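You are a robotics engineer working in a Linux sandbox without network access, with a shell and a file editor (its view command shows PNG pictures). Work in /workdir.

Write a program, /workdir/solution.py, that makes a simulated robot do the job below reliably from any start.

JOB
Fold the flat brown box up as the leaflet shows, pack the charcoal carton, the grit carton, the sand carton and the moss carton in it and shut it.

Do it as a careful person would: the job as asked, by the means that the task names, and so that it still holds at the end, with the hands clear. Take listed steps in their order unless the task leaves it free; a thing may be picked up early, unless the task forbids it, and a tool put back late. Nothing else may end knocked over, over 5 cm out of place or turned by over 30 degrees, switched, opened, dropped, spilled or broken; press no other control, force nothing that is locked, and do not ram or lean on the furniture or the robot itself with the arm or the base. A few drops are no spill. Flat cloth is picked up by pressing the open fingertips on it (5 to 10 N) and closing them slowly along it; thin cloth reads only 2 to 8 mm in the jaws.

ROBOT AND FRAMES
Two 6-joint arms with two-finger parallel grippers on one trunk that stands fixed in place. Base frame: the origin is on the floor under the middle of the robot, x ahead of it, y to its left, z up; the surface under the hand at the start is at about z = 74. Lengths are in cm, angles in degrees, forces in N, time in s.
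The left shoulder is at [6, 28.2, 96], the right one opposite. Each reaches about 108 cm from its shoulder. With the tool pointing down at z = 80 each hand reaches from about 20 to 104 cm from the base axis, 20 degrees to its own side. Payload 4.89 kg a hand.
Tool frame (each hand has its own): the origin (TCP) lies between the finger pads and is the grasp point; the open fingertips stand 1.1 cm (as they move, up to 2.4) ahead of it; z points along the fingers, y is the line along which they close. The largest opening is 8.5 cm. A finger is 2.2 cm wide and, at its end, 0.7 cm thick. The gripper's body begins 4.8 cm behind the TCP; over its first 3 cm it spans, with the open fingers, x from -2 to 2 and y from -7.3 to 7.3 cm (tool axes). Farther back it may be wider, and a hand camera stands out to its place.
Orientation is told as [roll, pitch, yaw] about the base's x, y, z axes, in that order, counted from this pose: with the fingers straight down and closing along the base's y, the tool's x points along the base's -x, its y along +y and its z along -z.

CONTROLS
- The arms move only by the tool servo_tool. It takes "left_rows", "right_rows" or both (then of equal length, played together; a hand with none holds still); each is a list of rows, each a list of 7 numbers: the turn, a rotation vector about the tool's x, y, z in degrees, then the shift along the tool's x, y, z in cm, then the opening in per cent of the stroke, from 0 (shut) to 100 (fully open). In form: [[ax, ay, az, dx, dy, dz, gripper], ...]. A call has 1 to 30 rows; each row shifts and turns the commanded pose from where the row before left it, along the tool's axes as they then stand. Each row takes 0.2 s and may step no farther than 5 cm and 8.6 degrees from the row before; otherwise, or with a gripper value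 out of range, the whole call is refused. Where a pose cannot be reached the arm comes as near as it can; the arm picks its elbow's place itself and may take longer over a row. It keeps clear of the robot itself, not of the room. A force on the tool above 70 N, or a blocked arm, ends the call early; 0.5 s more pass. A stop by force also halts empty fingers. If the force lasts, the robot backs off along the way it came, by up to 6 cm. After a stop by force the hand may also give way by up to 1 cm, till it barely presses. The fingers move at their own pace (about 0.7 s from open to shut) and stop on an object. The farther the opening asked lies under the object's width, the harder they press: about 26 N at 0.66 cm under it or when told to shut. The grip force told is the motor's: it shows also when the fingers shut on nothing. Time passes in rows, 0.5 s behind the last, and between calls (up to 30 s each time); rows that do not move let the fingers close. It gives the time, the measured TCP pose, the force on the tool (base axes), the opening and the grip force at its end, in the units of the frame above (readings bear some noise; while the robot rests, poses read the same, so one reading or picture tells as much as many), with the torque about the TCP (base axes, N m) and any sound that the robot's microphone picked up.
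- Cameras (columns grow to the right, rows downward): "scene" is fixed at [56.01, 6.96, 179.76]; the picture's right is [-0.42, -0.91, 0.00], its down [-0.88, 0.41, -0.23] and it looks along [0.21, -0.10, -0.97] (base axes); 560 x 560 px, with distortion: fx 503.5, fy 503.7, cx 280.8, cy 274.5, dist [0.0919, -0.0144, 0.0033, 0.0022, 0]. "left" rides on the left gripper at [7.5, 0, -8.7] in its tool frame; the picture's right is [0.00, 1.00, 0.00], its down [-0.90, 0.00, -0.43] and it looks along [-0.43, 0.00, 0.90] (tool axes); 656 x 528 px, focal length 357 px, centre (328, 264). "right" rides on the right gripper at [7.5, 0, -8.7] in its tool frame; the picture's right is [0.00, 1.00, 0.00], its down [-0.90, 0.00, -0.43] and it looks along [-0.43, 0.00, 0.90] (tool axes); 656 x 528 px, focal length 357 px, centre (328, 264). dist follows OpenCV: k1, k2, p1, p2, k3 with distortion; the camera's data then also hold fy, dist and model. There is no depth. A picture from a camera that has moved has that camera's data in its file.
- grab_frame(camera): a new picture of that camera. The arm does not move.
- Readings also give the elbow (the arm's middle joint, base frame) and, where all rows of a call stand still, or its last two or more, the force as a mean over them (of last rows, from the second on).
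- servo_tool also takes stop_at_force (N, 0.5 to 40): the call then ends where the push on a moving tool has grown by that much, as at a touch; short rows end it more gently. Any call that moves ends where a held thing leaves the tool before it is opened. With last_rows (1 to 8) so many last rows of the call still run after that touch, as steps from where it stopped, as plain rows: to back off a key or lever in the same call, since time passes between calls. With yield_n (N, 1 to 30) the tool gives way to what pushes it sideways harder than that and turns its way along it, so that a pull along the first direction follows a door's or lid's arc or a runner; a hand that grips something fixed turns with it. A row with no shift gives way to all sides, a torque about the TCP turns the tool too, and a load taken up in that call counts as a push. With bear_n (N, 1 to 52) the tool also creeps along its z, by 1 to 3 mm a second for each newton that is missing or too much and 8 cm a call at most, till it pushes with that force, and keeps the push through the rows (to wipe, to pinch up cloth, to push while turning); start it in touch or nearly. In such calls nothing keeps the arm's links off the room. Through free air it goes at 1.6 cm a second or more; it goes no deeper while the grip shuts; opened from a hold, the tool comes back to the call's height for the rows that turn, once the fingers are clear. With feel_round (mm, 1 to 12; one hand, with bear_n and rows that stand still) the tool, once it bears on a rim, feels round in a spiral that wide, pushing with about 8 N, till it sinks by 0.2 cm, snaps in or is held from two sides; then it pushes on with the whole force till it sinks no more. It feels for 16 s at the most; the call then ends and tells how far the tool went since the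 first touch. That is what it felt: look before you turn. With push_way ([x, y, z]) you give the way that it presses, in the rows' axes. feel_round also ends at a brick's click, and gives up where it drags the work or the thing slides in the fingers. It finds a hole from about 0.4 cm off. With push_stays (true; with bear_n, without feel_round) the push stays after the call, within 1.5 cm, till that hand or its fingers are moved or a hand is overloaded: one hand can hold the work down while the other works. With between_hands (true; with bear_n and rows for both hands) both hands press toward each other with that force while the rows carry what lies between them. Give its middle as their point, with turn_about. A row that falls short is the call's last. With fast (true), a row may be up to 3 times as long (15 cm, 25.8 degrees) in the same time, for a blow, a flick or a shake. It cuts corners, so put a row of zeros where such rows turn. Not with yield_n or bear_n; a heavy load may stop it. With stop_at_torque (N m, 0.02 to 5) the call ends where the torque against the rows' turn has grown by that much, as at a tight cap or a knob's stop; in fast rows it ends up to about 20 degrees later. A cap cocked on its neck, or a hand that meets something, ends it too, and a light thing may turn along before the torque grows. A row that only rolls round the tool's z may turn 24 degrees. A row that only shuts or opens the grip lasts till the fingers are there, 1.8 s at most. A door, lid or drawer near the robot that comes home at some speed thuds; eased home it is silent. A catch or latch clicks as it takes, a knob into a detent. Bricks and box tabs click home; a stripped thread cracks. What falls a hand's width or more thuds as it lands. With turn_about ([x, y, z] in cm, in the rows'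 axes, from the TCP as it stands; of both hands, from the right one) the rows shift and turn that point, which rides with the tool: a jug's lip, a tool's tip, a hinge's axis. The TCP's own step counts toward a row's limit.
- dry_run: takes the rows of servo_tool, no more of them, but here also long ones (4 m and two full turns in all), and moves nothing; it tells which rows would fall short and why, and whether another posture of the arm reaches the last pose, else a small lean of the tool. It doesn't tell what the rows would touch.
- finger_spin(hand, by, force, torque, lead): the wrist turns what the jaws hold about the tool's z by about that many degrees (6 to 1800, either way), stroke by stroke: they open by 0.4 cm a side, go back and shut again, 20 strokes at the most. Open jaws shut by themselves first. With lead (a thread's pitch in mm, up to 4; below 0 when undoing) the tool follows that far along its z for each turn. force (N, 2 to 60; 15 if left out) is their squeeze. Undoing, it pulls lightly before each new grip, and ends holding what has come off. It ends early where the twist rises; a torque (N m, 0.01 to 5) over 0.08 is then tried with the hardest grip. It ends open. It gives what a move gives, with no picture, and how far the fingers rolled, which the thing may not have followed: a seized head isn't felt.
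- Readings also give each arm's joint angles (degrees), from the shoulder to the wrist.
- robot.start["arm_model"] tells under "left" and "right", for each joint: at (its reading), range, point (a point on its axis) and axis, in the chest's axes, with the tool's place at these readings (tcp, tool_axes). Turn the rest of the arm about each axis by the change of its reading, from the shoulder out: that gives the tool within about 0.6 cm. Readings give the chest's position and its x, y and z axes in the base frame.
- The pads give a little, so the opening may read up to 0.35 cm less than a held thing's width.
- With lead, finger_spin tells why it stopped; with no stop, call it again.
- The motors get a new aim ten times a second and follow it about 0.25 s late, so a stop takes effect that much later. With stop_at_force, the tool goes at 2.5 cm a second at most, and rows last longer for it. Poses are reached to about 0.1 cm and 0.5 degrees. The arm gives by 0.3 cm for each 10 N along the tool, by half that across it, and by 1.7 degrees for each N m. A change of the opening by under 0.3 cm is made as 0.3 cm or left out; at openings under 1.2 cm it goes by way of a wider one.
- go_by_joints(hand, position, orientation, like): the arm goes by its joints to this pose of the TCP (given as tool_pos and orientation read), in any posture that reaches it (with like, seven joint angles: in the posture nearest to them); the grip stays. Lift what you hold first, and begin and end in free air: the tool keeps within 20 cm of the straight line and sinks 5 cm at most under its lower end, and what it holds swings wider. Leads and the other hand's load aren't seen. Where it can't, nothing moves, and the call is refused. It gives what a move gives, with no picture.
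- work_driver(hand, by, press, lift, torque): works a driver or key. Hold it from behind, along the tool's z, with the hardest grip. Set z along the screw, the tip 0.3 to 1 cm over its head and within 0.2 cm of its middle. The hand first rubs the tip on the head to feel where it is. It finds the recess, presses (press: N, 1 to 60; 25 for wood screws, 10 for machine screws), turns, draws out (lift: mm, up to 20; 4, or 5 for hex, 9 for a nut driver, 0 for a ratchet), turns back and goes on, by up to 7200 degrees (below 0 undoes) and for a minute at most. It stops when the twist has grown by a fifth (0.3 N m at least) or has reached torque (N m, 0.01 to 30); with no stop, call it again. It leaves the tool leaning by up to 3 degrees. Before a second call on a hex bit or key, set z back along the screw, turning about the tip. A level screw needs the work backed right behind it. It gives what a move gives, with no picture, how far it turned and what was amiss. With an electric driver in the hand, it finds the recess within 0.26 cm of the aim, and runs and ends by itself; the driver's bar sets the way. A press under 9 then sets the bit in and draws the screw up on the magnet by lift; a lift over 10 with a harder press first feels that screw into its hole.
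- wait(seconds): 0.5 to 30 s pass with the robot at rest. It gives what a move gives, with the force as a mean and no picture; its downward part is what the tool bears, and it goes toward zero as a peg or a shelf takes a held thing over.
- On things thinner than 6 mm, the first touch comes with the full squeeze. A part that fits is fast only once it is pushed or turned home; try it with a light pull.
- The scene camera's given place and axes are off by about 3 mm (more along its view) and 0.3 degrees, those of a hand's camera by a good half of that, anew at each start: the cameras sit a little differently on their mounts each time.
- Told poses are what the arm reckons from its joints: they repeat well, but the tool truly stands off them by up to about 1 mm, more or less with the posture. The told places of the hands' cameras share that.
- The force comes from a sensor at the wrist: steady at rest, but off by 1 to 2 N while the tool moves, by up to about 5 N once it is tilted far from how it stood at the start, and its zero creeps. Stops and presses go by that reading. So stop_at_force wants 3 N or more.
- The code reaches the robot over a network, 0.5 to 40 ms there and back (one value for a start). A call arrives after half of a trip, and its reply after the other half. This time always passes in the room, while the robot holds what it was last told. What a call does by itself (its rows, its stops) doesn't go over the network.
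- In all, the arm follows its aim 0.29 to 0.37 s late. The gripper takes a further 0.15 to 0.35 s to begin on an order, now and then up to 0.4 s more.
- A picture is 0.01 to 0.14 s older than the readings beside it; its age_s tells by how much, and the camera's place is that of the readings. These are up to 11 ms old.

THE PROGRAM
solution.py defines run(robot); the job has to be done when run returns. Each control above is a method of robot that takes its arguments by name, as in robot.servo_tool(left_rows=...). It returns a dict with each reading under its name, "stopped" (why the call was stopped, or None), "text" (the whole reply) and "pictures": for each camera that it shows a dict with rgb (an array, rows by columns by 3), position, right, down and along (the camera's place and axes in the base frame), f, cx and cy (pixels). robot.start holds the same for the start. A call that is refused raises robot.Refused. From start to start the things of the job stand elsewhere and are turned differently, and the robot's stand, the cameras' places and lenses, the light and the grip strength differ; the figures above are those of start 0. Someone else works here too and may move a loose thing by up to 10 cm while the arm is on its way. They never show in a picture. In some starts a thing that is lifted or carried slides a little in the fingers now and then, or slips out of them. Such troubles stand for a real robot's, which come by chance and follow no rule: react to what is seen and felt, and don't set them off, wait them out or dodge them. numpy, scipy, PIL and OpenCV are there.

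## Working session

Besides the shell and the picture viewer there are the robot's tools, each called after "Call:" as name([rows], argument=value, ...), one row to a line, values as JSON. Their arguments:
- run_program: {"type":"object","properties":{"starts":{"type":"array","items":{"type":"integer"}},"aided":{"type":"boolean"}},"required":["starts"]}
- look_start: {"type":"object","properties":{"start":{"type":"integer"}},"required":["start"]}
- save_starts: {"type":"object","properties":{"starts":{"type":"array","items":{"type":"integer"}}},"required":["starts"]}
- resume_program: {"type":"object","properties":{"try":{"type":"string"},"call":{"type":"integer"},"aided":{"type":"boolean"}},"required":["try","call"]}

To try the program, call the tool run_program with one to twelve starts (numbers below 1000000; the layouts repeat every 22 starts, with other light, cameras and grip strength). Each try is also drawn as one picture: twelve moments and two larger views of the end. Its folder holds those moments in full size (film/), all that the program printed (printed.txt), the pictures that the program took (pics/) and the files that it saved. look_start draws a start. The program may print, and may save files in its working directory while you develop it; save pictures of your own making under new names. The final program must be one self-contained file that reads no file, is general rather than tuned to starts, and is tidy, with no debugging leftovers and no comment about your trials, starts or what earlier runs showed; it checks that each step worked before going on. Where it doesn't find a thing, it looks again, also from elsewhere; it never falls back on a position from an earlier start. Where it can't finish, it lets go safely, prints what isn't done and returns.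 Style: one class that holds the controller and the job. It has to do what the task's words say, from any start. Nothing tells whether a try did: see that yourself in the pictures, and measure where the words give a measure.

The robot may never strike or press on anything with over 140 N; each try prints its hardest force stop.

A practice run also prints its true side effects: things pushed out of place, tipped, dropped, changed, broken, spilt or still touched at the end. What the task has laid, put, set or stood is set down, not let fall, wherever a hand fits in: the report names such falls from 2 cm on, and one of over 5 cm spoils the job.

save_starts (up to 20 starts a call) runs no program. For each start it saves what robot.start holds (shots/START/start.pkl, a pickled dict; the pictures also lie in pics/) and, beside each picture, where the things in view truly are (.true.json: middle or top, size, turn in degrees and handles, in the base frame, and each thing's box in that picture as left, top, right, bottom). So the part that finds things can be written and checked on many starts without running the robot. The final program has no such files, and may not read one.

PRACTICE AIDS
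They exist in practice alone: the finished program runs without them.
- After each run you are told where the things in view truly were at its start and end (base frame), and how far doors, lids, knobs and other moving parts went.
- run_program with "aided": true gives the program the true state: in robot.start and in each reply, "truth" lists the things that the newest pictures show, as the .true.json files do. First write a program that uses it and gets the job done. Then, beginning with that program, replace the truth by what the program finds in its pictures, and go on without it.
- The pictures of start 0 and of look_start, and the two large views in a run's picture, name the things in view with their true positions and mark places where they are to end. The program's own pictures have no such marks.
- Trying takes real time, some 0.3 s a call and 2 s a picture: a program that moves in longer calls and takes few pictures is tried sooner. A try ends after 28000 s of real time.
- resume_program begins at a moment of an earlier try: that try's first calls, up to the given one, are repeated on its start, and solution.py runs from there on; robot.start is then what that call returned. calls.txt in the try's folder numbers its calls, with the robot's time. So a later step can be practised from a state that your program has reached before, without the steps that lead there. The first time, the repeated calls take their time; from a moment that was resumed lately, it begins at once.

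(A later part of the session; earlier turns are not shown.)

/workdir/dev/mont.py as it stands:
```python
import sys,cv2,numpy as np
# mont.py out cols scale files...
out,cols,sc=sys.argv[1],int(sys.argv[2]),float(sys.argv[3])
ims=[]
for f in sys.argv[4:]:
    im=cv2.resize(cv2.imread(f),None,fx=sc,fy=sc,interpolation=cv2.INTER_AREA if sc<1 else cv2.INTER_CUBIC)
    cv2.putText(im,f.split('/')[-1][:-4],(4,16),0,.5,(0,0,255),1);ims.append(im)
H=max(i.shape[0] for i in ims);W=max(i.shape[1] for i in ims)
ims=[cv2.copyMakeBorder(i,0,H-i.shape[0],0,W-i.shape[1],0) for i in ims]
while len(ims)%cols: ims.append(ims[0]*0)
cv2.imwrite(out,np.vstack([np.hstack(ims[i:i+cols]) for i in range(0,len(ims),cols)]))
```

```bash
cd /workdir/dev; R=../runs/093_start1130; sed -n '/^23 /,/^71 /p' $R/log.txt | sed 's/rescue:[0-9]*>//;s/shift_carton:[0-9]*>//' | cut -c1-150; python mont.py a.png 3 0.7 $R/spot*.png
```

```text
23 t=369 survey:601 l [ 4.   19.96 38.89] F[-1.1 -0.5 -0.4] w8.51 r [  3.83 -26.1   38.91] F[-0.1 -0.2  1.3] w8.51 
27 t=371 rescue:846 l [ 4.21  7.04 28.9 ] F[-0.8  0.  -0.4] w8.51 
  SPOT [73.25 12.12 90.  ] [73.2, 12.2, 77.4]
29 t=373 lay_flat:791 l [3.12 6.19 8.07] F[-1.6 -0.7 -0.4] w8.51 
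30 t=375 lay_flat:792 l [3.12 6.23 3.56] F[-1.2 -0.5  0.1] w8.51 
31 t=381 lay_flat:793 l [3.12 6.23 2.34] F[-2.5 -0.1  2.5] w3.01 
32 t=384 lay_flat:797 l [ 3.15 17.13  2.91] F[-0.9 -0.2 -1.2] w3.01 
33 t=385 lay_flat:799>set_down:748 l [ 3.11 17.13  2.34] F[-1.1 -0.6  1. ] w3.01 stopped in row 4 (left hand): the force on the tool changed by as muc
34 t=387 lay_flat:800>let_go:808 l [ 3.11 17.14  2.45] F[-0.9 -0.5  0.2] w4.09 
35 t=388 lay_flat:800>let_go:810 l [ 3.17 17.13  9.45] F[-1.  -0.1 -0.6] w4.09 
36 t=391 lay_flat:804 l [ 3.19 21.05  2.91] F[-0.9 -0.9  0. ] w0.0 
37 t=393 let_go:808 l [ 3.2  21.04  2.92] F[-1.  -0.8  0. ] w1.08 
38 t=394 let_go:810 l [ 3.26 21.03  9.94] F[-1.4 -0.1 -0.5] w1.08 
39 t=396 quick:1282>survey:601 l [ 4.04 19.88 38.9 ] F[-1.3  0.1 -0.3] w8.51 r [  3.83 -26.07  38.91] F[ 1.  -0.4  0. ] w8.51 
  BOX True [71.4   7.91  4.95] true [70.3, 22.9, 74.1] 5 tilt 0 FW=90 IW=91 LBE=89 LFE=90 LLW=91 LS=90 L=-1 LF=83 RBE=88 RFE=90 RLW=91 RS=90 WT=88
  CARTONS False charcoal [73.25 23.   90.  ] e[ 0.25 -6.8 ] grit [84.74 30.84 75.  ] e[-0.26 -0.16] sand [101.88  22.74   9.  ] e[ 0.18 -0.26] moss [9
43 t=401 quick:1282>survey:601 l [-2.55 32.26 38.97] F[-0.7 -0.2 -0.2] w8.51 r [ -7.68 -25.46  38.85] F[ 0.3 -0.   0.1] w8.51 
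  BOX True [72.14  7.2   5.23] true [70.3, 22.9, 74.1] 5 tilt 0 FW=90 IW=91 LBE=89 LFE=90 LLW=91 LS=90 L=-2 LF=83 RBE=88 RFE=90 RLW=91 RS=90 WT=88
  CARTONS False charcoal [73.25 23.   90.  ] e[ 0.25 -6.8 ] grit [84.74 30.84 75.  ] e[-0.26 -0.16] sand [101.88  22.74   9.  ] e[ 0.18 -0.26] moss [9
PRINT    rescue 46 [ 2.9 22.4  3.4] y111 t90 None
47 t=409 survey:601 l [ 3.76 19.61 38.9 ] F[-1.   0.6 -0.1] w8.51 r [ -0.56 -26.14  38.89] F[ 0.3 -0.3  0.3] w8.51 
51 t=411 rescue:846 l [ 3.54 15.46 28.93] F[-0.7 -0.  -0.4] w8.51 
  SPOT [73.25 30.25 90.  ] [73.0, 29.8, 77.4]
53 t=415 lay_flat:791 l [ 3.13 22.78  7.51] F[-1.4 -0.1  0.3] w6.71 
54 t=417 lay_flat:792 l [ 3.16 22.8   5.62] F[-1.1 -0.1  1.8] w6.77 stopped in row 7 (left hand): the force on the tool changed by as much as was aske
55 t=419 lay_flat:793 l [ 3.02 22.79  5.57] F[-5.  -0.1 11.4] w4.36 
56 t=420 lay_flat:797 l [ 3.25 22.8   5.52] F[-8.5 -1.2 44.8] w4.36 
57 t=421 lay_flat:799>set_down:748 l [ 3.3  22.84  5.58] F[-0.3 -1.4  5.9] w4.36 stopped in row 2 (left hand): the force on the tool changed by as muc
58 t=424 lay_flat:800>let_go:808 l [ 3.29 22.84  5.8 ] F[-1.6 -0.2  0. ] w5.53 
59 t=425 lay_flat:800>let_go:810 l [ 3.12 22.91 12.61] F[-1.2  0.2 -0.7] w5.53 
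60 t=428 lay_flat:804 l [ 2.76 18.9   3.14] F[-0.7  0.1 -0.3] w0.0 
61 t=430 let_go:808 l [ 2.75 18.89  3.15] F[-0.8 -0.1 -0.3] w1.08 
62 t=431 let_go:810 l [ 2.73 18.93 10.16] F[-1.   0.2 -0.2] w1.08 
63 t=434 quick:1282>survey:601 l [ 3.27 19.94 38.82] F[-1.4 -0.2 -0.4] w8.51 r [ -0.57 -26.15  38.89] F[-0.7 -0.4 -0.1] w8.51 
  BOX True [71.23 16.33  0.46] true [71.0, 16.3, 74.1] 1 tilt 0 BW=30 FW=90 IW=85 LBE=89 LFE=90 LLW=91 LS=90 L=-2 LF=83 RBE=88 RFE=90 RLW=90 RS=90 WT=
  CARTONS False charcoal [73.25 30.25 90.  ] e[-0.25  7.35] grit [84.74 30.84 75.  ] e[-0.26 -0.16] sand [101.88  22.74   9.  ] e[ 0.18 -0.26] moss [9
67 t=439 quick:1282>survey:601 l [-5.41 32.11 38.72] F[-1.4  0.1 -0.3] w8.51 r [ -5.44 -25.98  38.8 ] F[ 0.1 -0.4 -0.2] w8.51 
  BOX True [71.15 16.29  0.42] true [71.0, 16.3, 74.1] 1 tilt 0 BW=30 FW=90 IW=85 LBE=89 LFE=90 LLW=91 LS=90 L=-2 LF=83 RBE=88 RFE=90 RLW=90 RS=90 WT=
  CARTONS False charcoal [73.25 30.25 90.  ] e[-0.25  7.35] grit [84.74 30.84 75.  ] e[-0.26 -0.16] sand [101.88  22.74   9.  ] e[ 0.18 -0.26] moss [9
PRINT    rescue 70 [2.4 6.6 3.4] y109 t90 None
71 t=446 survey:601 l [ 2.54 20.06 38.76] F[-1.3 -0.1 -0.1] w8.51 r [  2.64 -26.15  38.87] F[-0.1 -0.3 -0.5] w8.51 
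```

View /workdir/dev/a.png

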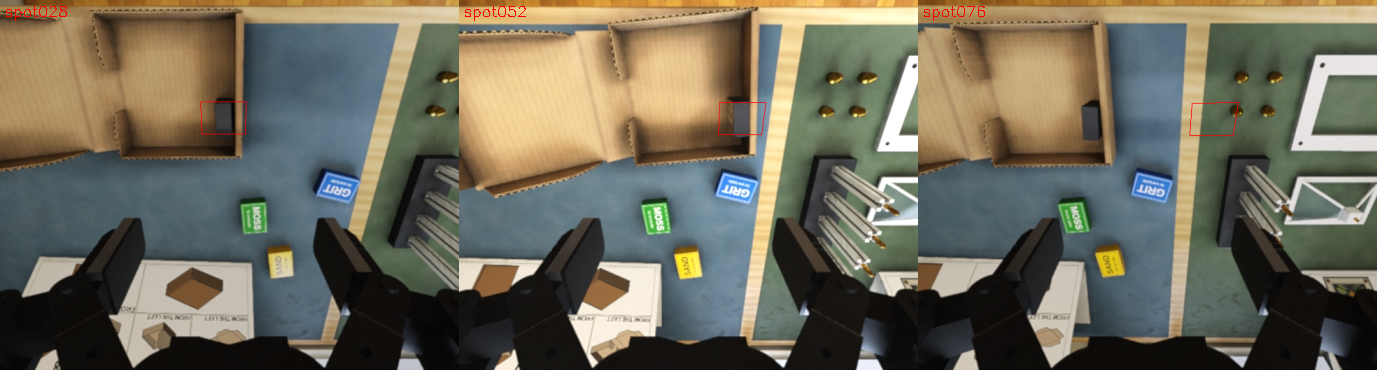

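```bash
cd /workdir/dev; cat mk.sh; wc -l p?.py; cat p1.py p3.py
```

```text
#!/bin/bash
cd /workdir/dev; cat p1.py p3.py p2.py p4.py $(ls p[5-9].py 2>/dev/null) > ../solution.py; [ -n "$1" ] && cat dbg.py $1 >> ../solution.py; python3 -m py_compile ../solution.py
  125 p1.py
  313 p2.py
  158 p3.py
   65 p4.py
  239 p5.py
  239 p6.py
   89 p7.py
 1228 total
"""Fold the flat brown box as its leaflet shows, pack the four cartons in it and shut it.

Places on the box are given in the box frame: the origin lies on the table under the middle of
the box's floor, u points away from the robot, v from the lid to the front wall and z up.
Lengths are in cm, angles in degrees and forces in N.
"""
from itertools import permutations, product

import cv2
import numpy as np
from scipy.spatial.transform import Rotation

TABLE = 74.0
UP = np.array([0.0, 0.0, 1.0])
FRONT, BACK = (0, 1), (0, -1)
HANDS = ("left", "right")
CAMERAS = ("left", "right", "scene")
TOOL_DOWN = np.diag([-1.0, 1.0, -1.0])
STROKE = 8.5
STAY = [(None, None, None)]
SHOULDER = {"left": (6.0, 42.0, 96.0), "right": (6.0, -42.0, 96.0)}
# Balls round a hand's camera, finger links, body and wrist: (middle in the tool frame, radius).
HAND_PARTS = [((8, 0, -9.7), 2.5), ((0, 5.5, -7), 2), ((0, -5.5, -7), 2),
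              ((-4, 0, -10), 2), ((0, 0, -14), 4.3), ((0, 0, -25), 4.5)]

# The top view that pictures are resampled to: rows run along x, columns along y.
CELL = 0.25
GRID = np.stack(np.meshgrid(np.arange(50, 116, CELL), np.arange(-78, 52, CELL), indexing="ij"), -1)

CARTON = np.array([6.2, 4.4, 2.1])
# The cartons' colours as (blueness, greenness), and the places in the box, both in packing order.
CARTON_COLOUR = {"charcoal": (0.0, 0.0), "grit": (1.1, 0.05), "sand": (-1.8, 0.75), "moss": (0.0, 0.75)}
GROUND_COLOURS = [(0.3, 0.06), (-0.7, 0.06)]
SLOTS = [(3.3, -3.8), (-3.3, -3.8), (3.3, 3.3), (-3.3, 3.3)]

# Each panel: the panel it hangs on, the way it points when flat, and its corners as
# (distance that way, place along the crease). The first corner lies on the crease.
CARD, FLUTE = 0.3, 0.76
SIDE = [(8.65, -8.35), (13.95, -8.35), (13.95, 8.35), (8.65, 8.35)]
EAR = np.array([(8.35, 8.95), (14.2, 8.95), (14.2, 12.75), (12.25, 13.8), (8.35, 13.8)])
WALL = [(8.65, -8.7), (13.95, -8.7), (13.95, 8.7), (8.65, 8.7)]
WING = [(8.25, -14.6), (11.2, -16.4), (12.7, -19.7), (12.7, -27.9), (8.25, -29.5)]
PANELS = {
    "floor": (None, FRONT, [(-8.65, -8.65), (8.65, -8.65), (8.65, 8.65), (-8.65, 8.65)]),
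    "near side": ("floor", (-1, 0), SIDE),
    "far side": ("floor", (1, 0), SIDE),
    "near back ear": ("near side", BACK, EAR * (1, -1)),
    "far back ear": ("far side", BACK, EAR),
    "near front ear": ("near side", FRONT, EAR * (1, -1)),
    "far front ear": ("far side", FRONT, EAR),
    "front wall": ("floor", FRONT, WALL),
    "wall top": ("front wall", FRONT, [(13.95, -8.4), (14.65, -8.3), (14.65, 8.3), (13.95, 8.4)]),
    "inner wall": ("wall top", FRONT, [(14.65, -8.3), (19.7, -8.1), (19.7, 8.1), (14.65, 8.3)]),
    "back wall": ("floor", BACK, WALL),
    "lid": ("back wall", BACK, [(13.95, -8.25), (30.25, -8.25), (30.25, 8.25), (13.95, 8.25)]),
    "near wing": ("lid", (-1, 0), WING),
    "far wing": ("lid", (1, 0), WING),
    "flap": ("lid", BACK, [(30.25, -7.7), (34.75, -6.5), (34.75, 6.5), (30.25, 7.7)]),
}
PINCH = -4.5
COVER = ("back wall", "lid", "near wing", "far wing", "flap")
TRAY = tuple(name for name in PANELS if name not in COVER)


def vec(x, y, z=0.0):
    return np.array([x, y, z], float)


def sin(angle):
    return np.sin(np.radians(angle))


def cos(angle):
    return np.cos(np.radians(angle))


def wrap(angle, period=360):
    return (angle + period / 2) % period - period / 2


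def turn(axis, angle):
    """The matrix that turns about a unit axis by an angle."""
    return Rotation.from_rotvec(np.asarray(axis, float) * angle, degrees=True).as_matrix()


def tool(yaw, lean=0, toward=FRONT):
    """Axes of a tool that points down, is turned by yaw and leans its body toward a direction."""
    return turn((-toward[1], toward[0], 0), lean) @ turn(UP, yaw) @ TOOL_DOWN


def heading(axes):
    """The yaw of a tool."""
    return np.degrees(np.arctan2(-axes[0, 1], axes[1, 1]))


def placed(points, place):
    """Points of a thing that stands on the table at place = (x, y, yaw), in the base frame."""
    return np.asarray(points, float) @ turn(UP, place[2]).T + (place[0], place[1], TABLE)


def apart(a, b):
    """The distance between two places on the table."""
    return np.hypot(a[0] - b[0], a[1] - b[1])


def block(u, v, z=(0.0,)):
    """All points with these coordinates, such as the corners of a block."""
    return np.array([(a, b, c) for a in u for b in v for c in z], float)


CARTON_SOLID = block((-0.5, 0.5), (-0.5, 0.5), (0, 1)) * CARTON
# The ways to hold the card down: the hand, its spot and its axes, and from where the other hand looks on.
HOLDS = {
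    "floor from the front": ("left", (0, 2), tool(-90, 38), (0, -22, 24), tool(90)),
    "floor from the back": ("right", (0, -3.5), tool(90, 35, BACK), (1, 18, 20), tool(0)),
    "back wall": ("right", (0, -13), tool(90, 30, BACK), (0, 10, 20), tool(0)),
    "lid": ("left", (0, -21.5), tool(0, 42), (0, -33, 20), tool(90)),
}
# Where the fingers work round the front of the flat blank, in the box frame.
FINGER_ROOM = [block((-18, 18), (-10, 16.5)), block((-9.5, 9.5), (0, 21)), block((-3, 3), (0, 24))]


class BoxPacker:
    """The arms' controller, the eyes and the job."""

    def __init__(self, robot):
        self.robot = robot
        self.reading = robot.start
        self.aim = {hand: self.pose(hand) for hand in HANDS}
        self.opening = {hand: float(np.clip(self.width(hand), 0, STROKE)) for hand in HANDS}
        self.pressing = None
        self.mount_error = {camera: np.zeros(6) for camera in CAMERAS}
        self.box = np.array([80.0, -10.0, 0.0])  # Till the box is found, this only aims the cameras.
        self.creases = {}
        self.clicks = 0
        self.cartons = {}
        self.slipped = None
        self.mat_near = self.mat_left = self.bench = None

    # ------------------------------------------------------------------ moving

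    def pose(self, hand):
        """A tool's measured position, and its axes as columns."""
        axes = Rotation.from_euler("xyz", self.reading[hand + "_orientation"], degrees=True).as_matrix()
        return np.array(self.reading[hand + "_tool_pos"], float), axes @ TOOL_DOWN

    def width(self, hand):
        return self.reading[hand + "_width"]

    def force(self, hand):
        """The force on a tool, in the box's axes."""
        return turn(UP, -self.box[2]) @ self.reading[hand + "_force"]

    @staticmethod
    def tip_length(opening):
        """How far the fingertips stand ahead of the TCP."""
        return np.interp(opening, [1.7, 3.4, 4.7, 6.0, 7.2, 8.5], [2.38, 2.3, 2.13, 1.88, 1.52, 1.06])

    def tip(self, hand):
        """The middle of a hand's fingertips, in the box frame."""
        position, axes = self.pose(hand)
        return self.to_box(position + axes[:, 2] * self.tip_length(self.width(hand)))

    def to_box(self, point):
        return (point - vec(*self.box[:2], TABLE)) @ turn(UP, self.box[2])

    def at(self, point, axes, opening=0.0, facing=None, thick=0.66):
        """The waypoint that puts the fingertips at a point of the box frame.

        With facing, they just touch the plane through the point that faces that way.
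        """
        point = vec(*point)
        if facing is not None:
            point = point + vec(*facing) * (abs(axes.T @ vec(*facing)) @ (1.1, thick, 0))
        return placed(point - axes[:, 2] * self.tip_length(opening), self.box), turn(UP, self.box[2]) @ axes, opening

    def over(self, hand, goal, height=10):
        """Waypoints that go up till the fingertips are at that height, across, and down to the goal.

        A wide turn goes by way of the wrist's middle.
        """
        poses = self.aim[hand], goal[:2]
        here, there = (self.within_reach(hand, vec(*p[:2], max(p[2], TABLE + 2.4 + height)), axes) for p, axes in poses)
        yaws = [heading(axes) for _, axes in poses]
        axes = tool(np.mean(yaws))
        halfway = [(self.within_reach(hand, (here + there) / 2, axes), axes, goal[2])] * int(np.ptp(yaws) > 150)
        return [(here, None, None), *halfway, (there, *goal[1:]), goal]

    def within_reach(self, hand, position, axes):
        """A position in free air, drawn toward the shoulder as far as the arm needs it to be."""
        inward = vec(*SHOULDER[hand][:2], position[2]) - position
        return position + inward / np.linalg.norm(inward) * 1.2 * max(0, 1.5 - self.spare_reach(hand, position, axes))

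    def rows(self, hand, waypoints, step):
        """Rows through (position, axes, opening) waypoints; None keeps a part as it was."""
        (position, axes), opening, rows = self.aim[hand], self.opening[hand], []
        for goal in waypoints:
            now = position, axes, opening
            target, target_axes, opening = (old if new is None else new for old, new in zip(now, goal))
            spin = Rotation.from_matrix(axes.T @ target_axes).as_rotvec(degrees=True)
            count = max(1, int(np.ceil(max(np.linalg.norm(target - position) / step, np.linalg.norm(spin) / 8.4))))
            shift = (target - position) / count
            for _ in range(count):
                row = [*map(float, spin / count), *map(float, axes.T @ shift), float(100 * opening / STROKE)]
                position, axes = position + shift, axes @ turn(spin, 1 / count)
                rows.append((row, position, axes, opening))
        return rows

    def move(self, step=4.5, left=None, right=None, **options):
        """Take one hand or both through waypoints. Tells whether they went all the way."""
        plan = {hand: self.rows(hand, way, step) for hand, way in zip(HANDS, (left, right)) if way}
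        length = max(map(len, plan.values()))
        for rows in plan.values():
            rows += [([0.0] * 6 + rows[-1][0][6:], *rows[-1][1:])] * (length - len(rows))
        for first in range(0, length, 30):
            part = {hand: rows[first:first + 30] for hand, rows in plan.items()}
            self.reading = self.robot.servo_tool(
                **{hand + "_rows": [row[0] for row in rows] for hand, rows in part.items()}, **options)
            self.clicks += sum(line.count("click") for line in self.reading["text"].splitlines() if "heard" in line)
            arrived = not self.reading["stopped"]
            for hand, rows in part.items():
                _, position, axes, self.opening[hand] = rows[-1]
                give = 0.8 + 0.06 * np.linalg.norm(self.force(hand))
                short = np.linalg.norm(self.pose(hand)[0] - position) > give
                self.aim[hand] = self.pose(hand) if short or self.reading["stopped"] else (position, axes)
                arrived = arrived and not short
            if not arrived:
                return False
        return True

    def go(self, hand, waypoints, step=4.5, **options):
        """Take a hand through waypoints on which nothing should stop it."""
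        if not self.move(step, **{hand: waypoints}, **options):
            raise RuntimeError(f"the {hand} hand was held up ({self.reading['stopped'] or 'out of reach'})")

    def go_both(self, left, right, step=4.5):
        if not self.move(step, left, right):
            raise RuntimeError(f"the hands were held up ({self.reading['stopped'] or 'out of reach'})")

    def bear(self, hand, waypoints, force, **options):
        """Take a hand through waypoints while it pushes down with a force."""
        downward = list(map(float, self.aim[hand][1].T @ -UP))
        self.move(0.6, **{hand: waypoints}, bear_n=force, push_way=downward, **options)
        self.aim[hand] = self.pose(hand)

    def press(self, hold):
        """Pin the card to the table with the shut fingertips, and keep it so."""
        hand, spot, axes = HOLDS[hold][:3]
        self.go(hand, self.over(hand, self.at((*spot, 2), axes, facing=UP), 17))
        self.go(hand, [self.at((*spot, 0.6), axes, facing=UP)])
        self.bear(hand, STAY * 5, 35, push_stays=True)
        self.pressing = hold
        if self.force(hand)[2] < 20:
            raise RuntimeError(f"the {hand} hand got no hold on the card")

    def lift_off(self, hand):
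        """End a downward push. The arm has given under it, so it first has to unbend."""
        position, axes = self.aim[hand]
        self.aim[hand] = (position - 1.8 * UP, axes)
        self.move(1.2, **{hand: [(position + 6 * UP, None, None)] + STAY})
        self.aim[hand] = self.pose(hand)

    def release(self):
        """Stop pinning the card."""
        if self.pressing:
            hand, self.pressing = HOLDS[self.pressing][0], None
            self.lift_off(hand)

    @staticmethod
    def forearm_end(hand, position, axes):
        """Where an arm's forearm ends for a pose of its tool."""
        wrist = position - 24.25 * axes[:, 2]
        x, y = wrist[:2] - SHOULDER[hand][:2]
        offset = 13.7 * np.sign(SHOULDER[hand][1])
        pan = np.degrees(np.arctan2(y, x) + np.arcsin(offset / np.hypot(x, y)))
        aside = vec(-sin(pan), cos(pan))
        link = np.cross(axes[:, 2], aside)
        return wrist - 10 * link / np.linalg.norm(link) + offset * aside

    def spare_reach(self, hand, position, axes):
        """How much farther an arm could stretch than it has to for a pose of its tool."""
        return 81.7 - np.linalg.norm(self.forearm_end(hand, position, axes) - SHOULDER[hand])
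```

```bash
cd /workdir/dev; cat p5.py p7.py
```

```text
    # ------------------------------------------------------------------ handling cartons

    def in_box(self, place):
        return bool(abs(self.to_box(vec(*place[:2]))[:2]).max() < 8.65)

    def fills(self, place, slot):
        """Whether a carton at a place lies within a slot of the box."""
        return (abs(self.to_box(placed(CARTON_SOLID, place))[:, :2] - slot) <= (3.2, 3.8)).all()

    def free_slot(self):
        """The place that the next carton is to have in the box."""
        slot = next(slot for slot in SLOTS if not any(self.fills(place, slot) for place in self.cartons.values()))
        return np.array([*placed(vec(*slot), self.box)[:2], self.box[2] + 90])

    def room(self, solids):
        """Each cell's distance from the nearest of the solids."""
        return cv2.distanceTransform(1 - self.footprint(solids), cv2.DIST_L2, 5) * CELL

    def grasp_position(self, place, axes, span):
        """Where the TCP is while the fingers hold a carton that lies at a place. With no span they rest on its top."""
        point = vec(*place[:2], TABLE + 0.7 + 1.1 * abs(axes[2, 0]) + CARD * self.in_box(place))
        if not span:
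            point += vec(*-1.3 * axes[:2, 2], CARTON[2])
        return point - axes[:, 2] * self.tip_length(span)

    def can_work(self, grasp, place, twist=0):
        """Whether a hand reaches a carton so, with its wrist in range and off the lid and the things by the mat."""
        hand, axes, span = grasp
        yaw, axes = heading(axes) + twist, turn(UP, twist) @ axes
        position = self.grasp_position(place, axes, span)
        parts = [(position + axes @ point, radius) for point, radius in HAND_PARTS]
        parts.append((self.forearm_end(hand, position, axes) + vec(0, 2), 4.5))
        return (abs(yaw) < 156
                and min(self.spare_reach(hand, position + rise * UP, axes) for rise in (0, 3)) > 1.1
                and all(z - r > TABLE + 2.8 for (_, _, z), r in parts)
                and all(np.hypot(max(self.mat_left + 10 - y, 0), max(z - TABLE - 16, 0)) > r + 1.3
                        for (_, y, z), r in parts)
                and (hand == "left" or place[1] < self.box[1] + 18 and axes[2, 2] < -cos(45)))

    def grasps(self, name):
        """The ways to take a carton, each as its cost and (hand, axes, span between the fingers)."""
        place = self.cartons[name]
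        walls = [placed(s, self.box) for s in self.panels(self.creases).values() if s[:, 2].min() < 3 < s[:, 2].max()]
        room = self.room(walls + [placed(CARTON_SOLID, p) for p in self.other_cartons(name)])
        options = []
        for hand, quarter, lean in product(HANDS, range(4), range(-48, 49, 2)):
            yaw, span = wrap(place[2] + 90 * quarter), CARTON[1 - quarter % 2]
            axes = tool(yaw, lean, (cos(yaw), sin(yaw)))
            if self.can_work((hand, axes, span), place):
                aside = span / 2 + np.array([0.8, 1.7])
                fingers = placed(block((-1.3, 0, 1.3), (*aside, *-aside)), (*place[:2], yaw))
                gap = self.sample(room, (fingers[None, :, 1::-1] - GRID[0, 0, ::-1]) / CELL).min()
                cost = abs(lean) + abs(yaw) / 20 + 25 * (quarter % 2) + 12 * (hand == "right") + 200 * max(0, 0.5 - gap)
                options.append((cost, (hand, axes, span)))
        return sorted(options, key=lambda option: option[0]) or [(0, self.fingertip_grasp(name))]

    def fingertip_grasp(self, name):
        """A way to put the shut fingertips on a carton that lies too far off to be gripped."""
        for lean, hand, way, yaw in product(range(20, 61, 3), HANDS, range(150, 281, 5), (90, -90, 120, -120, 150)):
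            grasp = hand, tool(yaw, lean, (cos(way), sin(way))), 0
            if self.can_work(grasp, self.cartons[name]):
                return grasp
        raise RuntimeError(f"the {name} carton is out of reach")

    def other_cartons(self, name):
        return [place for other, place in self.cartons.items() if other != name]

    def pick(self, name, hand, axes, span):
        """Check from close by that a carton is still there, and grip it. Tells whether it is held."""
        place, opening = self.cartons[name], span + 1.8
        hover = self.within_reach(hand, self.grasp_position(place, axes, span) - 10 * axes[:, 2], axes)
        self.go(hand, self.over(hand, (hover, axes, opening), 18) + STAY)
        seen = self.fit_carton(self.look(hand)[0], place)
        if seen is None or apart(seen[0], place) > 1.5:
            return False
        self.cartons[name] = seen[0]
        axes = turn(UP, seen[0][2] - place[2]) @ axes
        position = self.grasp_position(seen[0], axes, span)
        self.go(hand, [(position + (5.5 if self.in_box(place) else 2.5) * UP, axes, None)])
        if not self.move(**{hand: [(position, None, None)]}, step=0.5, stop_at_force=7):
            return False
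        self.move(**{hand: [(None, None, span - 1.0)] + STAY})
        return abs(self.width(hand) - span + 0.1) < 0.4

    def set_down(self, hand, height):
        """Lower a held carton till it touches something. Tells whether the tool came down to that height."""
        self.move(**{hand: [(vec(*self.aim[hand][0][:2], height - 0.15), None, None)]}, step=0.5, stop_at_force=4)
        return self.pose(hand)[0][2] < height + 1.3

    def still_held(self, name, hand, width, axes):
        """Whether a carton that was gripped so is still in the fingers. If not, notes where it slipped out."""
        if self.width(hand) > width - 0.6:
            return True
        position, now = self.pose(hand)
        yaw = self.cartons[name][2] + heading(now) - heading(axes)
        self.cartons[name], self.slipped = vec(*position[:2], yaw), name
        return False

    def carry(self, name, hand, span, goal):
        """Take a held carton to a goal, no higher than it has to be; if it cannot be set down there, bring it back."""
        place, (start, axes) = self.cartons[name], self.aim[hand]
        twist = goal[2] - place[2]
        gate = end = self.grasp_position(goal, turn(UP, twist) @ axes, span)
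        if self.in_box(goal) and not self.in_box(place):
            gate = end + (vec(0, 11) if hand == "left" else vec(8, 0))
        track = np.vstack([np.linspace(start, gate, int(max(apart(start, gate) / 3, abs(twist) / 8)) + 2),
                           np.linspace(gate, end, 5)[1:]])
        twists = np.minimum(np.arange(len(track)) / (len(track) - 5), 1) * twist
        rises = np.interp(abs(self.to_box(track)[:, :2]).max(1), (14.5, 16), (7, 3.2))
        way = [(self.within_reach(hand, p + rise * UP, turn(UP, by) @ axes), turn(UP, by) @ axes, None)
               for p, rise, by in zip(track, rises, twists)]
        down = self.move(**{hand: way}) and self.set_down(hand, end[2])
        if self.still_held(name, hand, span, axes) and not down:
            self.go(hand, self.over(hand, (start + 3 * UP, axes, None), 7.5))
            self.set_down(hand, start[2])

    def drag(self, hand, axes, place, goal):
        """Slide a carton part of the way to a goal, with the shut fingertips pressed on its top."""
        start = self.grasp_position(place, axes, 0)
        end = start + vec(*(goal - place)[:2]) * min(1, 5 / apart(goal, place))
        self.go(hand, self.over(hand, (start + 0.5 * UP, axes, 0.0), 18) + STAY)
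        self.bear(hand, STAY * 4 + [(end, None, None)], 10)
        self.lift_off(hand)

    def lay_flat(self, name, hand, axes, span, goal):
        """Take a caught carton by its upper part, stand it on the mat and tip it over if it stays on edge."""
        place = self.cartons[name]
        turned = turn(UP, goal[2] - place[2]) @ axes
        start, end = (self.grasp_position(*pose, span) + 1.8 * UP for pose in ((place, axes), (goal, turned)))
        self.go(hand, self.over(hand, (start + 4.5 * UP, axes, span + 2.3), 18))
        self.move(**{hand: [(start, None, None)]}, step=0.5, stop_at_force=7)
        self.move(**{hand: [(None, None, 1.0)] + STAY})
        width = self.width(hand)
        if width < CARTON[2] - 0.4:
            return
        self.move(3, **{hand: self.over(hand, (end + UP, turned, None), 9)})
        if self.still_held(name, hand, width, axes):
            self.set_down(hand, end[2] - 2)
            self.let_go(hand)
            self.cartons[name] = goal
            way = turn(UP, heading(turned))[:, int(width < CARTON[2] + 1)]
            way = 4 * way * np.sign(way @ (vec(90, self.mat_left - 8) - goal))
            self.move(1.5, **{hand: self.over(hand, (end - way + UP, turned, 0.0), 7.5) + [(end + way + UP, None, None)]})

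    def let_go(self, hand):
        """Open the fingers a little and lift them away."""
        self.move(**{hand: [(None, None, min(STROKE, max(self.opening[hand], self.width(hand) + 1.1)))] + STAY})
        position, axes = self.aim[hand]
        self.go(hand, [(position + 3 * UP, None, None), (self.within_reach(hand, position + 7 * UP, axes), None, None)])

    def shift_carton(self, name, grasp, goal):
        """Try once to move a carton. The next look tells where it ended."""
        hand, axes, span = grasp
        lookout = self.aim["right"]
        if hand == "right":
            self.go("left", [(self.aim["left"][0] + vec(0, 14), None, None)])
        if not span:
            self.drag(hand, axes, self.cartons[name], goal)
        elif name == self.slipped:
            self.lay_flat(name, hand, axes, span, goal)
        elif self.pick(name, hand, axes, span):
            self.carry(name, hand, span, goal)
        self.let_go(hand)
        if hand == "right":
            self.go(hand, self.over(hand, (*lookout, None), 14))

    def free_spot(self, name, grasp, keep_clear):
        """The nearest place on the mat for a carton that is clear of everything and within easy reach."""
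        place, shoulder = self.cartons[name], SHOULDER[grasp[0]]
        x, y = GRID[..., 0], GRID[..., 1]
        margin = np.minimum.reduce([self.room(keep_clear) - 5, x - self.mat_near - 3.5, self.mat_left - 1 - y,
                                    self.room([placed(CARTON_SOLID, p) for p in self.other_cartons(name)]) - 6])
        cost = np.hypot(x - place[0], y - place[1]) + 30 * np.maximum(-margin, 0)
        cost[np.hypot(x - shoulder[0], y - shoulder[1]) > 88] = np.inf
        for cell, twist in product(np.argsort(cost, None)[:5000:20], (0, 30, -30)):
            spot = np.array([x.flat[cell], y.flat[cell], place[2] + twist])
            if margin.flat[cell] > -1.8 and self.can_work(grasp, spot, twist):
                return spot
        raise RuntimeError(f"there is no room to put the {name} carton aside")

    def rescue(self, name):
        """Find a carton that has slipped and got caught on something, and lay it on a free spot."""
        above = self.within_reach("left", vec(*self.cartons[name][:2], 104) + vec(1, 0), tool(0))
        self.survey()
        self.go("left", [(above, None, None)] + STAY)
        place = self.spot_colour(self.look("left")[0], name)
        spot = self.to_box(vec(*place[:2]))[:2]
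        if abs(spot).max() < 10.5:
            # The fingers have to go down beside the wall, not on it.
            beyond = abs(spot) - 8.4
            spot = np.sign(spot) * (8.4 + np.sign(beyond) * np.maximum(abs(beyond), 2.1))
        self.cartons[name] = vec(*placed(vec(*spot), self.box)[:2], place[2])
        _, grasp = self.grasps(name)[0]
        self.shift_carton(name, grasp, self.free_spot(name, grasp, [placed(block((-14, 14), (-35, 12)), self.box)]))

    def clear_bench(self):
        """Put aside the cartons that lie where the blank and the fingers are going."""
        for _ in range(10):
            blank = self.panels({}).values()
            swept = [placed(s, p) for p in np.linspace(self.box, self.bench, 12) for s in blank]
            swept += [placed(s, self.bench) for s in FINGER_ROOM]
            cover = self.footprint(swept)
            in_way = [name for name, place in self.cartons.items()
                      if (cover & self.footprint([placed(CARTON_SOLID, place)])).sum() > 12]
            if not in_way:
                return
            name = max(in_way, key=lambda n: self.cartons[n][1])
            _, grasp = self.grasps(name)[0]
            self.shift_carton(name, grasp, self.free_spot(name, grasp, swept))
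            self.find_things()
        raise RuntimeError("the cartons could not be moved out of the blank's way")

    def plan_packing(self, name):
        """The grasp and the goal of a carton's next move: its place in the box, or a handier spot outside."""
        place, slot, options = self.cartons[name], self.free_slot(), self.grasps(name)
        (least, easiest), twist = options[0], wrap(slot[2] - place[2], 180)
        for (cost, grasp), by in product(options, (twist, wrap(twist + 180))):
            _, axes, span = grasp
            if cost < least + 40 and span == CARTON[1] and axes[2, 2] < -cos(21) and self.can_work(grasp, slot, by):
                return grasp, np.array([*slot[:2], place[2] + by])
        return easiest, self.free_spot(name, easiest, [placed(block((-12, 12), (-35, 12)), self.box)])

    def unpacked(self):
        """The cartons that lie in no slot, in packing order, but first any that lies askew in the box."""
        names = [name for name, place in self.cartons.items() if not any(self.fills(place, slot) for slot in SLOTS)]
        return sorted(names, key=lambda name: not self.in_box(self.cartons[name]))

    def pack(self):
        """Lay the cartons in the box, two by two, and look after each move whether they lie right."""
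        moves = dict.fromkeys(CARTON_COLOUR, 0)
        self.find_things()
        while self.unpacked():
            name = self.unpacked()[0]
            if moves[name] == 8:
                raise RuntimeError(f"the {name} carton could not be laid in the box")
            self.shift_carton(name, *self.plan_packing(name))
            self.find_things(max(0, moves[name] - 2))
            moves[name] += 1

    def shut(self):
        """Swing the lid over with the right hand; the left backs the box and then tucks the flap in."""
        def on_end(angle, lean):
            axes = tool(90, lean, BACK)
            end = vec(0, -13.5, 2.3) + 16 * vec(0, -cos(angle), sin(angle))
            return self.at(end + axes @ (1.1, 0, 2), axes)

        def on_lid(angle):
            wall = np.interp(angle, (22, 106, 135, 160), (24, 30, 62, 88))
            crease = vec(0, -8.65 - 5.3 * cos(wall), CARD / 2 + 5.3 * sin(wall))
            normal = vec(0, -sin(angle), -cos(angle))
            point = crease + 12 * vec(0, -cos(angle), sin(angle)) + CARD / 2 * normal
            return self.at(point, tool(90, 30, BACK), facing=normal)

        def fence(v, z):
            return self.at((0, v, z), tool(-90, 45), 6.0, facing=FRONT)

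        self.go_both(self.over("left", fence(10.5, 4.5)) + [fence(8.9, 4.5)],
                     self.over("right", self.at((0, -33, 2.5), tool(90)), 18))
        self.go("right", [on_end(*step) for step in ((7, 0), (14, 0), (22, 0), (32, 0), (42, 5), (52, 15), (62, 25))]
                + [on_lid(a) for a in (70, 85, 100)], step=2)
        self.creases.update({"back wall": 45, "lid": 40})
        self.go("right", [on_lid(a) for a in (112, 124, 136, 148, 161.5)], step=1)
        self.go("left", [fence(10.5, 4.5), fence(10.5, 7.5), fence(7.1, 6.9)], step=1)
        self.go("right", [on_lid(168.5)], step=0.5)
        self.go("left", [fence(12, 7.5)])
        self.go("right", [on_lid(a) for a in (175, 182.5)] + STAY * 25, step=0.5)
        self.go("right", [on_lid(165)], step=0.7)
        self.go_both([self.at((0, 24, 16), tool(-90, 30), 6.0)], [self.at((0, -22, 18), tool(90))])
        pictures = []
        for v in (9, -1):
            self.go("left", self.over("left", self.at((-2, v, 20), tool(0), STROKE), 20) + STAY * 5)
            pictures += self.look("left")
        if self.lid_tilt(pictures) > 5:
            raise RuntimeError("the lid did not stay down")

    # ------------------------------------------------------------------ the job

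    def withdraw(self):
        """Set down or let go of whatever the hands hold or press, and lift them clear."""
        self.release()
        for hand in HANDS:
            if self.width(hand) > max(self.opening[hand] + 0.5, CARTON[1] - 0.6):
                self.set_down(hand, TABLE + 2.5)
            self.move(**{hand: [(None, None, min(STROKE, self.width(hand) + 1.2))] + STAY})
            self.move(**{hand: self.over(hand, (*self.aim[hand], None), 24)[:1]})

    def attempt(self, step):
        """Do a step. After a setback, let go, see where things are now and try again."""
        for again in range(4):
            try:
                if again and self.slipped:
                    self.rescue(self.slipped)
                if again and self.bench is not None:
                    self.find_things()
                    if not self.creases:
                        self.pull_blank()
                    if "front wall" not in self.creases:
                        self.clear_bench()
                step()
                return True
            except (RuntimeError, ValueError, self.robot.Refused) as setback:
                print(f"Setback: {setback}.")
                self.withdraw()
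        return False

    def work(self):
        """Do the steps in the leaflet's order, each only after the one before has worked."""
        steps = [
            ("finding the box and the cartons", self.get_bearings),
            ("sliding the blank into reach", self.pull_blank),
            ("raising the sides", self.raise_sides),
            ("folding the ears in", self.fold_ears),
            ("raising the front wall and rolling it over till its tabs click", self.fold_front_wall),
            ("making room for the lid", self.make_room_for_lid),
            ("raising the back wall", self.raise_back_wall),
            ("folding the wings and the flap in", self.fold_wings_and_flap),
            ("packing the cartons", self.pack),
            ("shutting the lid", self.shut),
        ]
        for number, (_, step) in enumerate(steps):
            if not self.attempt(step):
                print(f"Not done: {', '.join(name for name, _ in steps[number:])}.")
                return
        print("The box is folded, packed and shut.")


def run(robot):
    BoxPacker(robot).work()
```

```bash
cd /workdir/dev; cat p4.py; cat drop.py; cat ed.py
```

```text
    def survey(self, round_=0):
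        """Pictures of the whole mat with both hands high above it, from other places in later rounds."""
        x, left = [(74, 20), (66, 32), (78, 10), (60, 22)][round_ % 4]
        spots = [self.within_reach(hand, vec(x, self.box[1] + y, 114), tool(0)) for hand, y in zip(HANDS, (left, -26))]
        self.go_both(*[self.over(hand, (spot, tool(0), STROKE), 14) + STAY for hand, spot in zip(HANDS, spots)])
        return self.look(*CAMERAS)

    def see_box(self, pictures, spread=10):
        """Update the box's place by its flat panels, or by the finished tray. Tells whether it was found."""
        solids = self.panels(self.creases)
        if self.pressing == "lid":
            solids = self.panels({**self.creases, "back wall": 0})
            solids = {name: solids[name] for name in COVER}
        marks = [solid for name, solid in solids.items() if solid[:, 2].max() < 1 or self.clicks and name in TRAY]
        walls = [placed(solid, self.box) for solid in solids.values() if solid[:, 2].max() > 1 and not self.clicks]
        rough = self.search_box(pictures, solids.values(), self.box, self.box[2] + np.arange(-spread, spread + 1, 5))
        starts = [self.box] if self.creases and apart(rough, self.box) > 12 else [self.box, rough]
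        pictures = [self.blot(picture, walls) for picture in pictures]
        place, agree = max((self.fit_box(pictures, marks, start) for start in starts), key=lambda fit: fit[1])
        if agree >= 45:
            self.box = place
        return agree >= 45

    def see_cartons(self, pictures):
        """Update the cartons' places from the hands' pictures. Tells whether all lie free and were told apart."""
        sightings = [carton for p in pictures if p["camera"] in HANDS for carton in self.spot_cartons(p)]
        found, count = [], len(CARTON_COLOUR)
        for place, _, _ in sorted(sightings, key=lambda carton: -carton[2]):
            if len(found) < count and all(apart(place, other) > 3.5 for other in found):
                found.append(place)
        if len(found) < count or sum(self.footprint([placed(0.8 * CARTON_SOLID, p)]) for p in found).max() > 1:
            return False
        cost = np.array([sum(unlike for seen, unlike, _ in sightings if apart(seen, place) < 1.5) for place in found])
        namings = sorted((cost[list(order)].trace(), order) for order in permutations(range(count)))
        (least, order), (next_least, _) = namings[:2]
        if least > cost.min(1).sum() + 0.3 or next_least < least + 0.25:
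            return False
        self.cartons, self.slipped = {name: found[i] for name, i in zip(CARTON_COLOUR, order)}, None
        return True

    def find_things(self, first_round=0):
        """Find the box and every carton, looking from more and more places. Gives the pictures that it took."""
        taken = []
        for round_ in range(first_round, first_round + 5):
            pictures = self.survey(round_)
            taken += pictures
            if self.mat_near is None and not self.measure_mat(pictures[:2]):
                continue
            under_lid = "lid" in self.creases
            if self.see_box(pictures, spread=15 if self.creases else 50) and (under_lid or self.see_cartons(taken)):
                return taken
        raise RuntimeError("the box and the cartons were not all found")

    def get_bearings(self):
        """Find everything, then view the blank with the wrists turned both ways to true the cameras."""
        pictures = self.find_things()
        for yaw in (-40, 95):
            self.go_both(*[[(vec(71, self.box[1] + y, 101), tool(side * yaw), 0.0)] + STAY
                           for y, side in ((20, -1), (-20, 1))])
            pictures += self.look(*HANDS)
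        self.calibrate(pictures)
        x = self.mat_near + 7
        left_hand_limit = -22 + 0.7 * max(0, x - 69)
        self.bench = np.array([x, max(self.box[1] - 3, left_hand_limit), 0])

import sys
state,trials=sys.argv[1],sys.argv[2]
open('x3.py','w').write(f'''
def run(robot):
    c=make(robot);c.__dict__.update(creases={{**{{n:90 for n in PANELS if n not in('floor','lid')}},'back wall':22}},clicks=2,mat_near=62,{state})
    c.bench=c.box-(0.7,10,0)
    def tr(n):
        t=c.robot.T[n+' carton'];return f"{{c.to_box(np.array(t['centre'])).round(1)}} y{{t['yaw']:.0f}} t{{t.get('tilt')}}"
    def quick():
        P=[]
        for r in range(2):
            p=c.survey(r);P+=p
            if c.see_box(p) and c.see_cartons(P): return True
    try:
        c.find_things()
        for name,target,off,rise,yaw in {trials}:
            if target=='pack':
                for _ in range(4):
                    if name in c.unpacked(): c.shift_carton(name,*c.plan_packing(name));c.find_things()
                print('packed',name,tr(name));continue
            goal=vec(*placed(vec(*off),c.box)[:2],c.box[2]+yaw) if target=='box' else vec(*placed(vec(*off),c.cartons[target])[:2],c.cartons[target][2]+yaw)
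            for _ in range(3):
                g=[g for _,g in c.grasps(name) if g[0]=='left'][0]
                if c.pick(name,*g): break
                c.let_go('left');c.find_things()
            else: print('NOPICK',name,tr(name));continue
            by=wrap(goal[2]-c.cartons[name][2],180);by=min((by,wrap(by+180)),key=lambda b:abs(heading(g[1])+b));ax=turn(UP,by)@g[1];end=c.grasp_position(goal,ax,g[2])+rise*UP
            c.move(left=c.over('left',(end+vec(0,5),ax,None),8));c.move(2.5,left=[(end,None,None),(end-vec(0,2.5),None,g[2]+1.2)]);c.move(left=STAY*2)
            c.still_held(name,'left',9,g[1]);c.let_go('left');n0=c.robot.n
            ok=quick();print('DROP',n0,name,target,off,yaw,'->',tr(name),'found' if ok else 'LOST')
            for k in range(3):
                if ok: break
                try: c.rescue(name)
                except RuntimeError as e: print('  ',e);c.withdraw()
                ok=quick();print('   rescue',c.robot.n,tr(name),ok)
            if not ok: return
    except Exception: log(traceback.format_exc());print('CRASH',traceback.format_exc()[-300:])
def _sc(s,r,p,n):
    log('  SPOT',r,s.robot.T[n+' carton']['centre']);im=np.ascontiguousarray(p['rgb'][...,::-1])
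    cv2.polylines(im,[s.project(p,placed(block((-3.1,3.1),(-2.2,2.2),(3.5,))[[0,1,3,2]],r))[0].astype(np.int32)],True,(0,0,255));cv2.imwrite(f'spot{{s.robot.n:03d}}.png',im)
_wrap('spot_colour',_sc)
''')
import os;os.system('./mk.sh x3.py')
def sub(f,a,b):
    f='/workdir/dev/'+f;s=open(f).read();assert s.count(a)==1,(f,s.count(a),a);open(f,'w').write(s.replace(a,b))
def method(f,name,text):
    import re
    f='/workdir/dev/'+f;s=open(f).read()
    m=re.search(r'(    @staticmethod\n)?    def '+name+r'\(.*?(?=^    def |^    @|^    # ---|\Z)',s,re.S|re.M);assert m,name
    open(f,'w').write(s[:m.start()]+(text.strip('\n')+'\n\n' if text.strip() else '')+s[m.end():])
```

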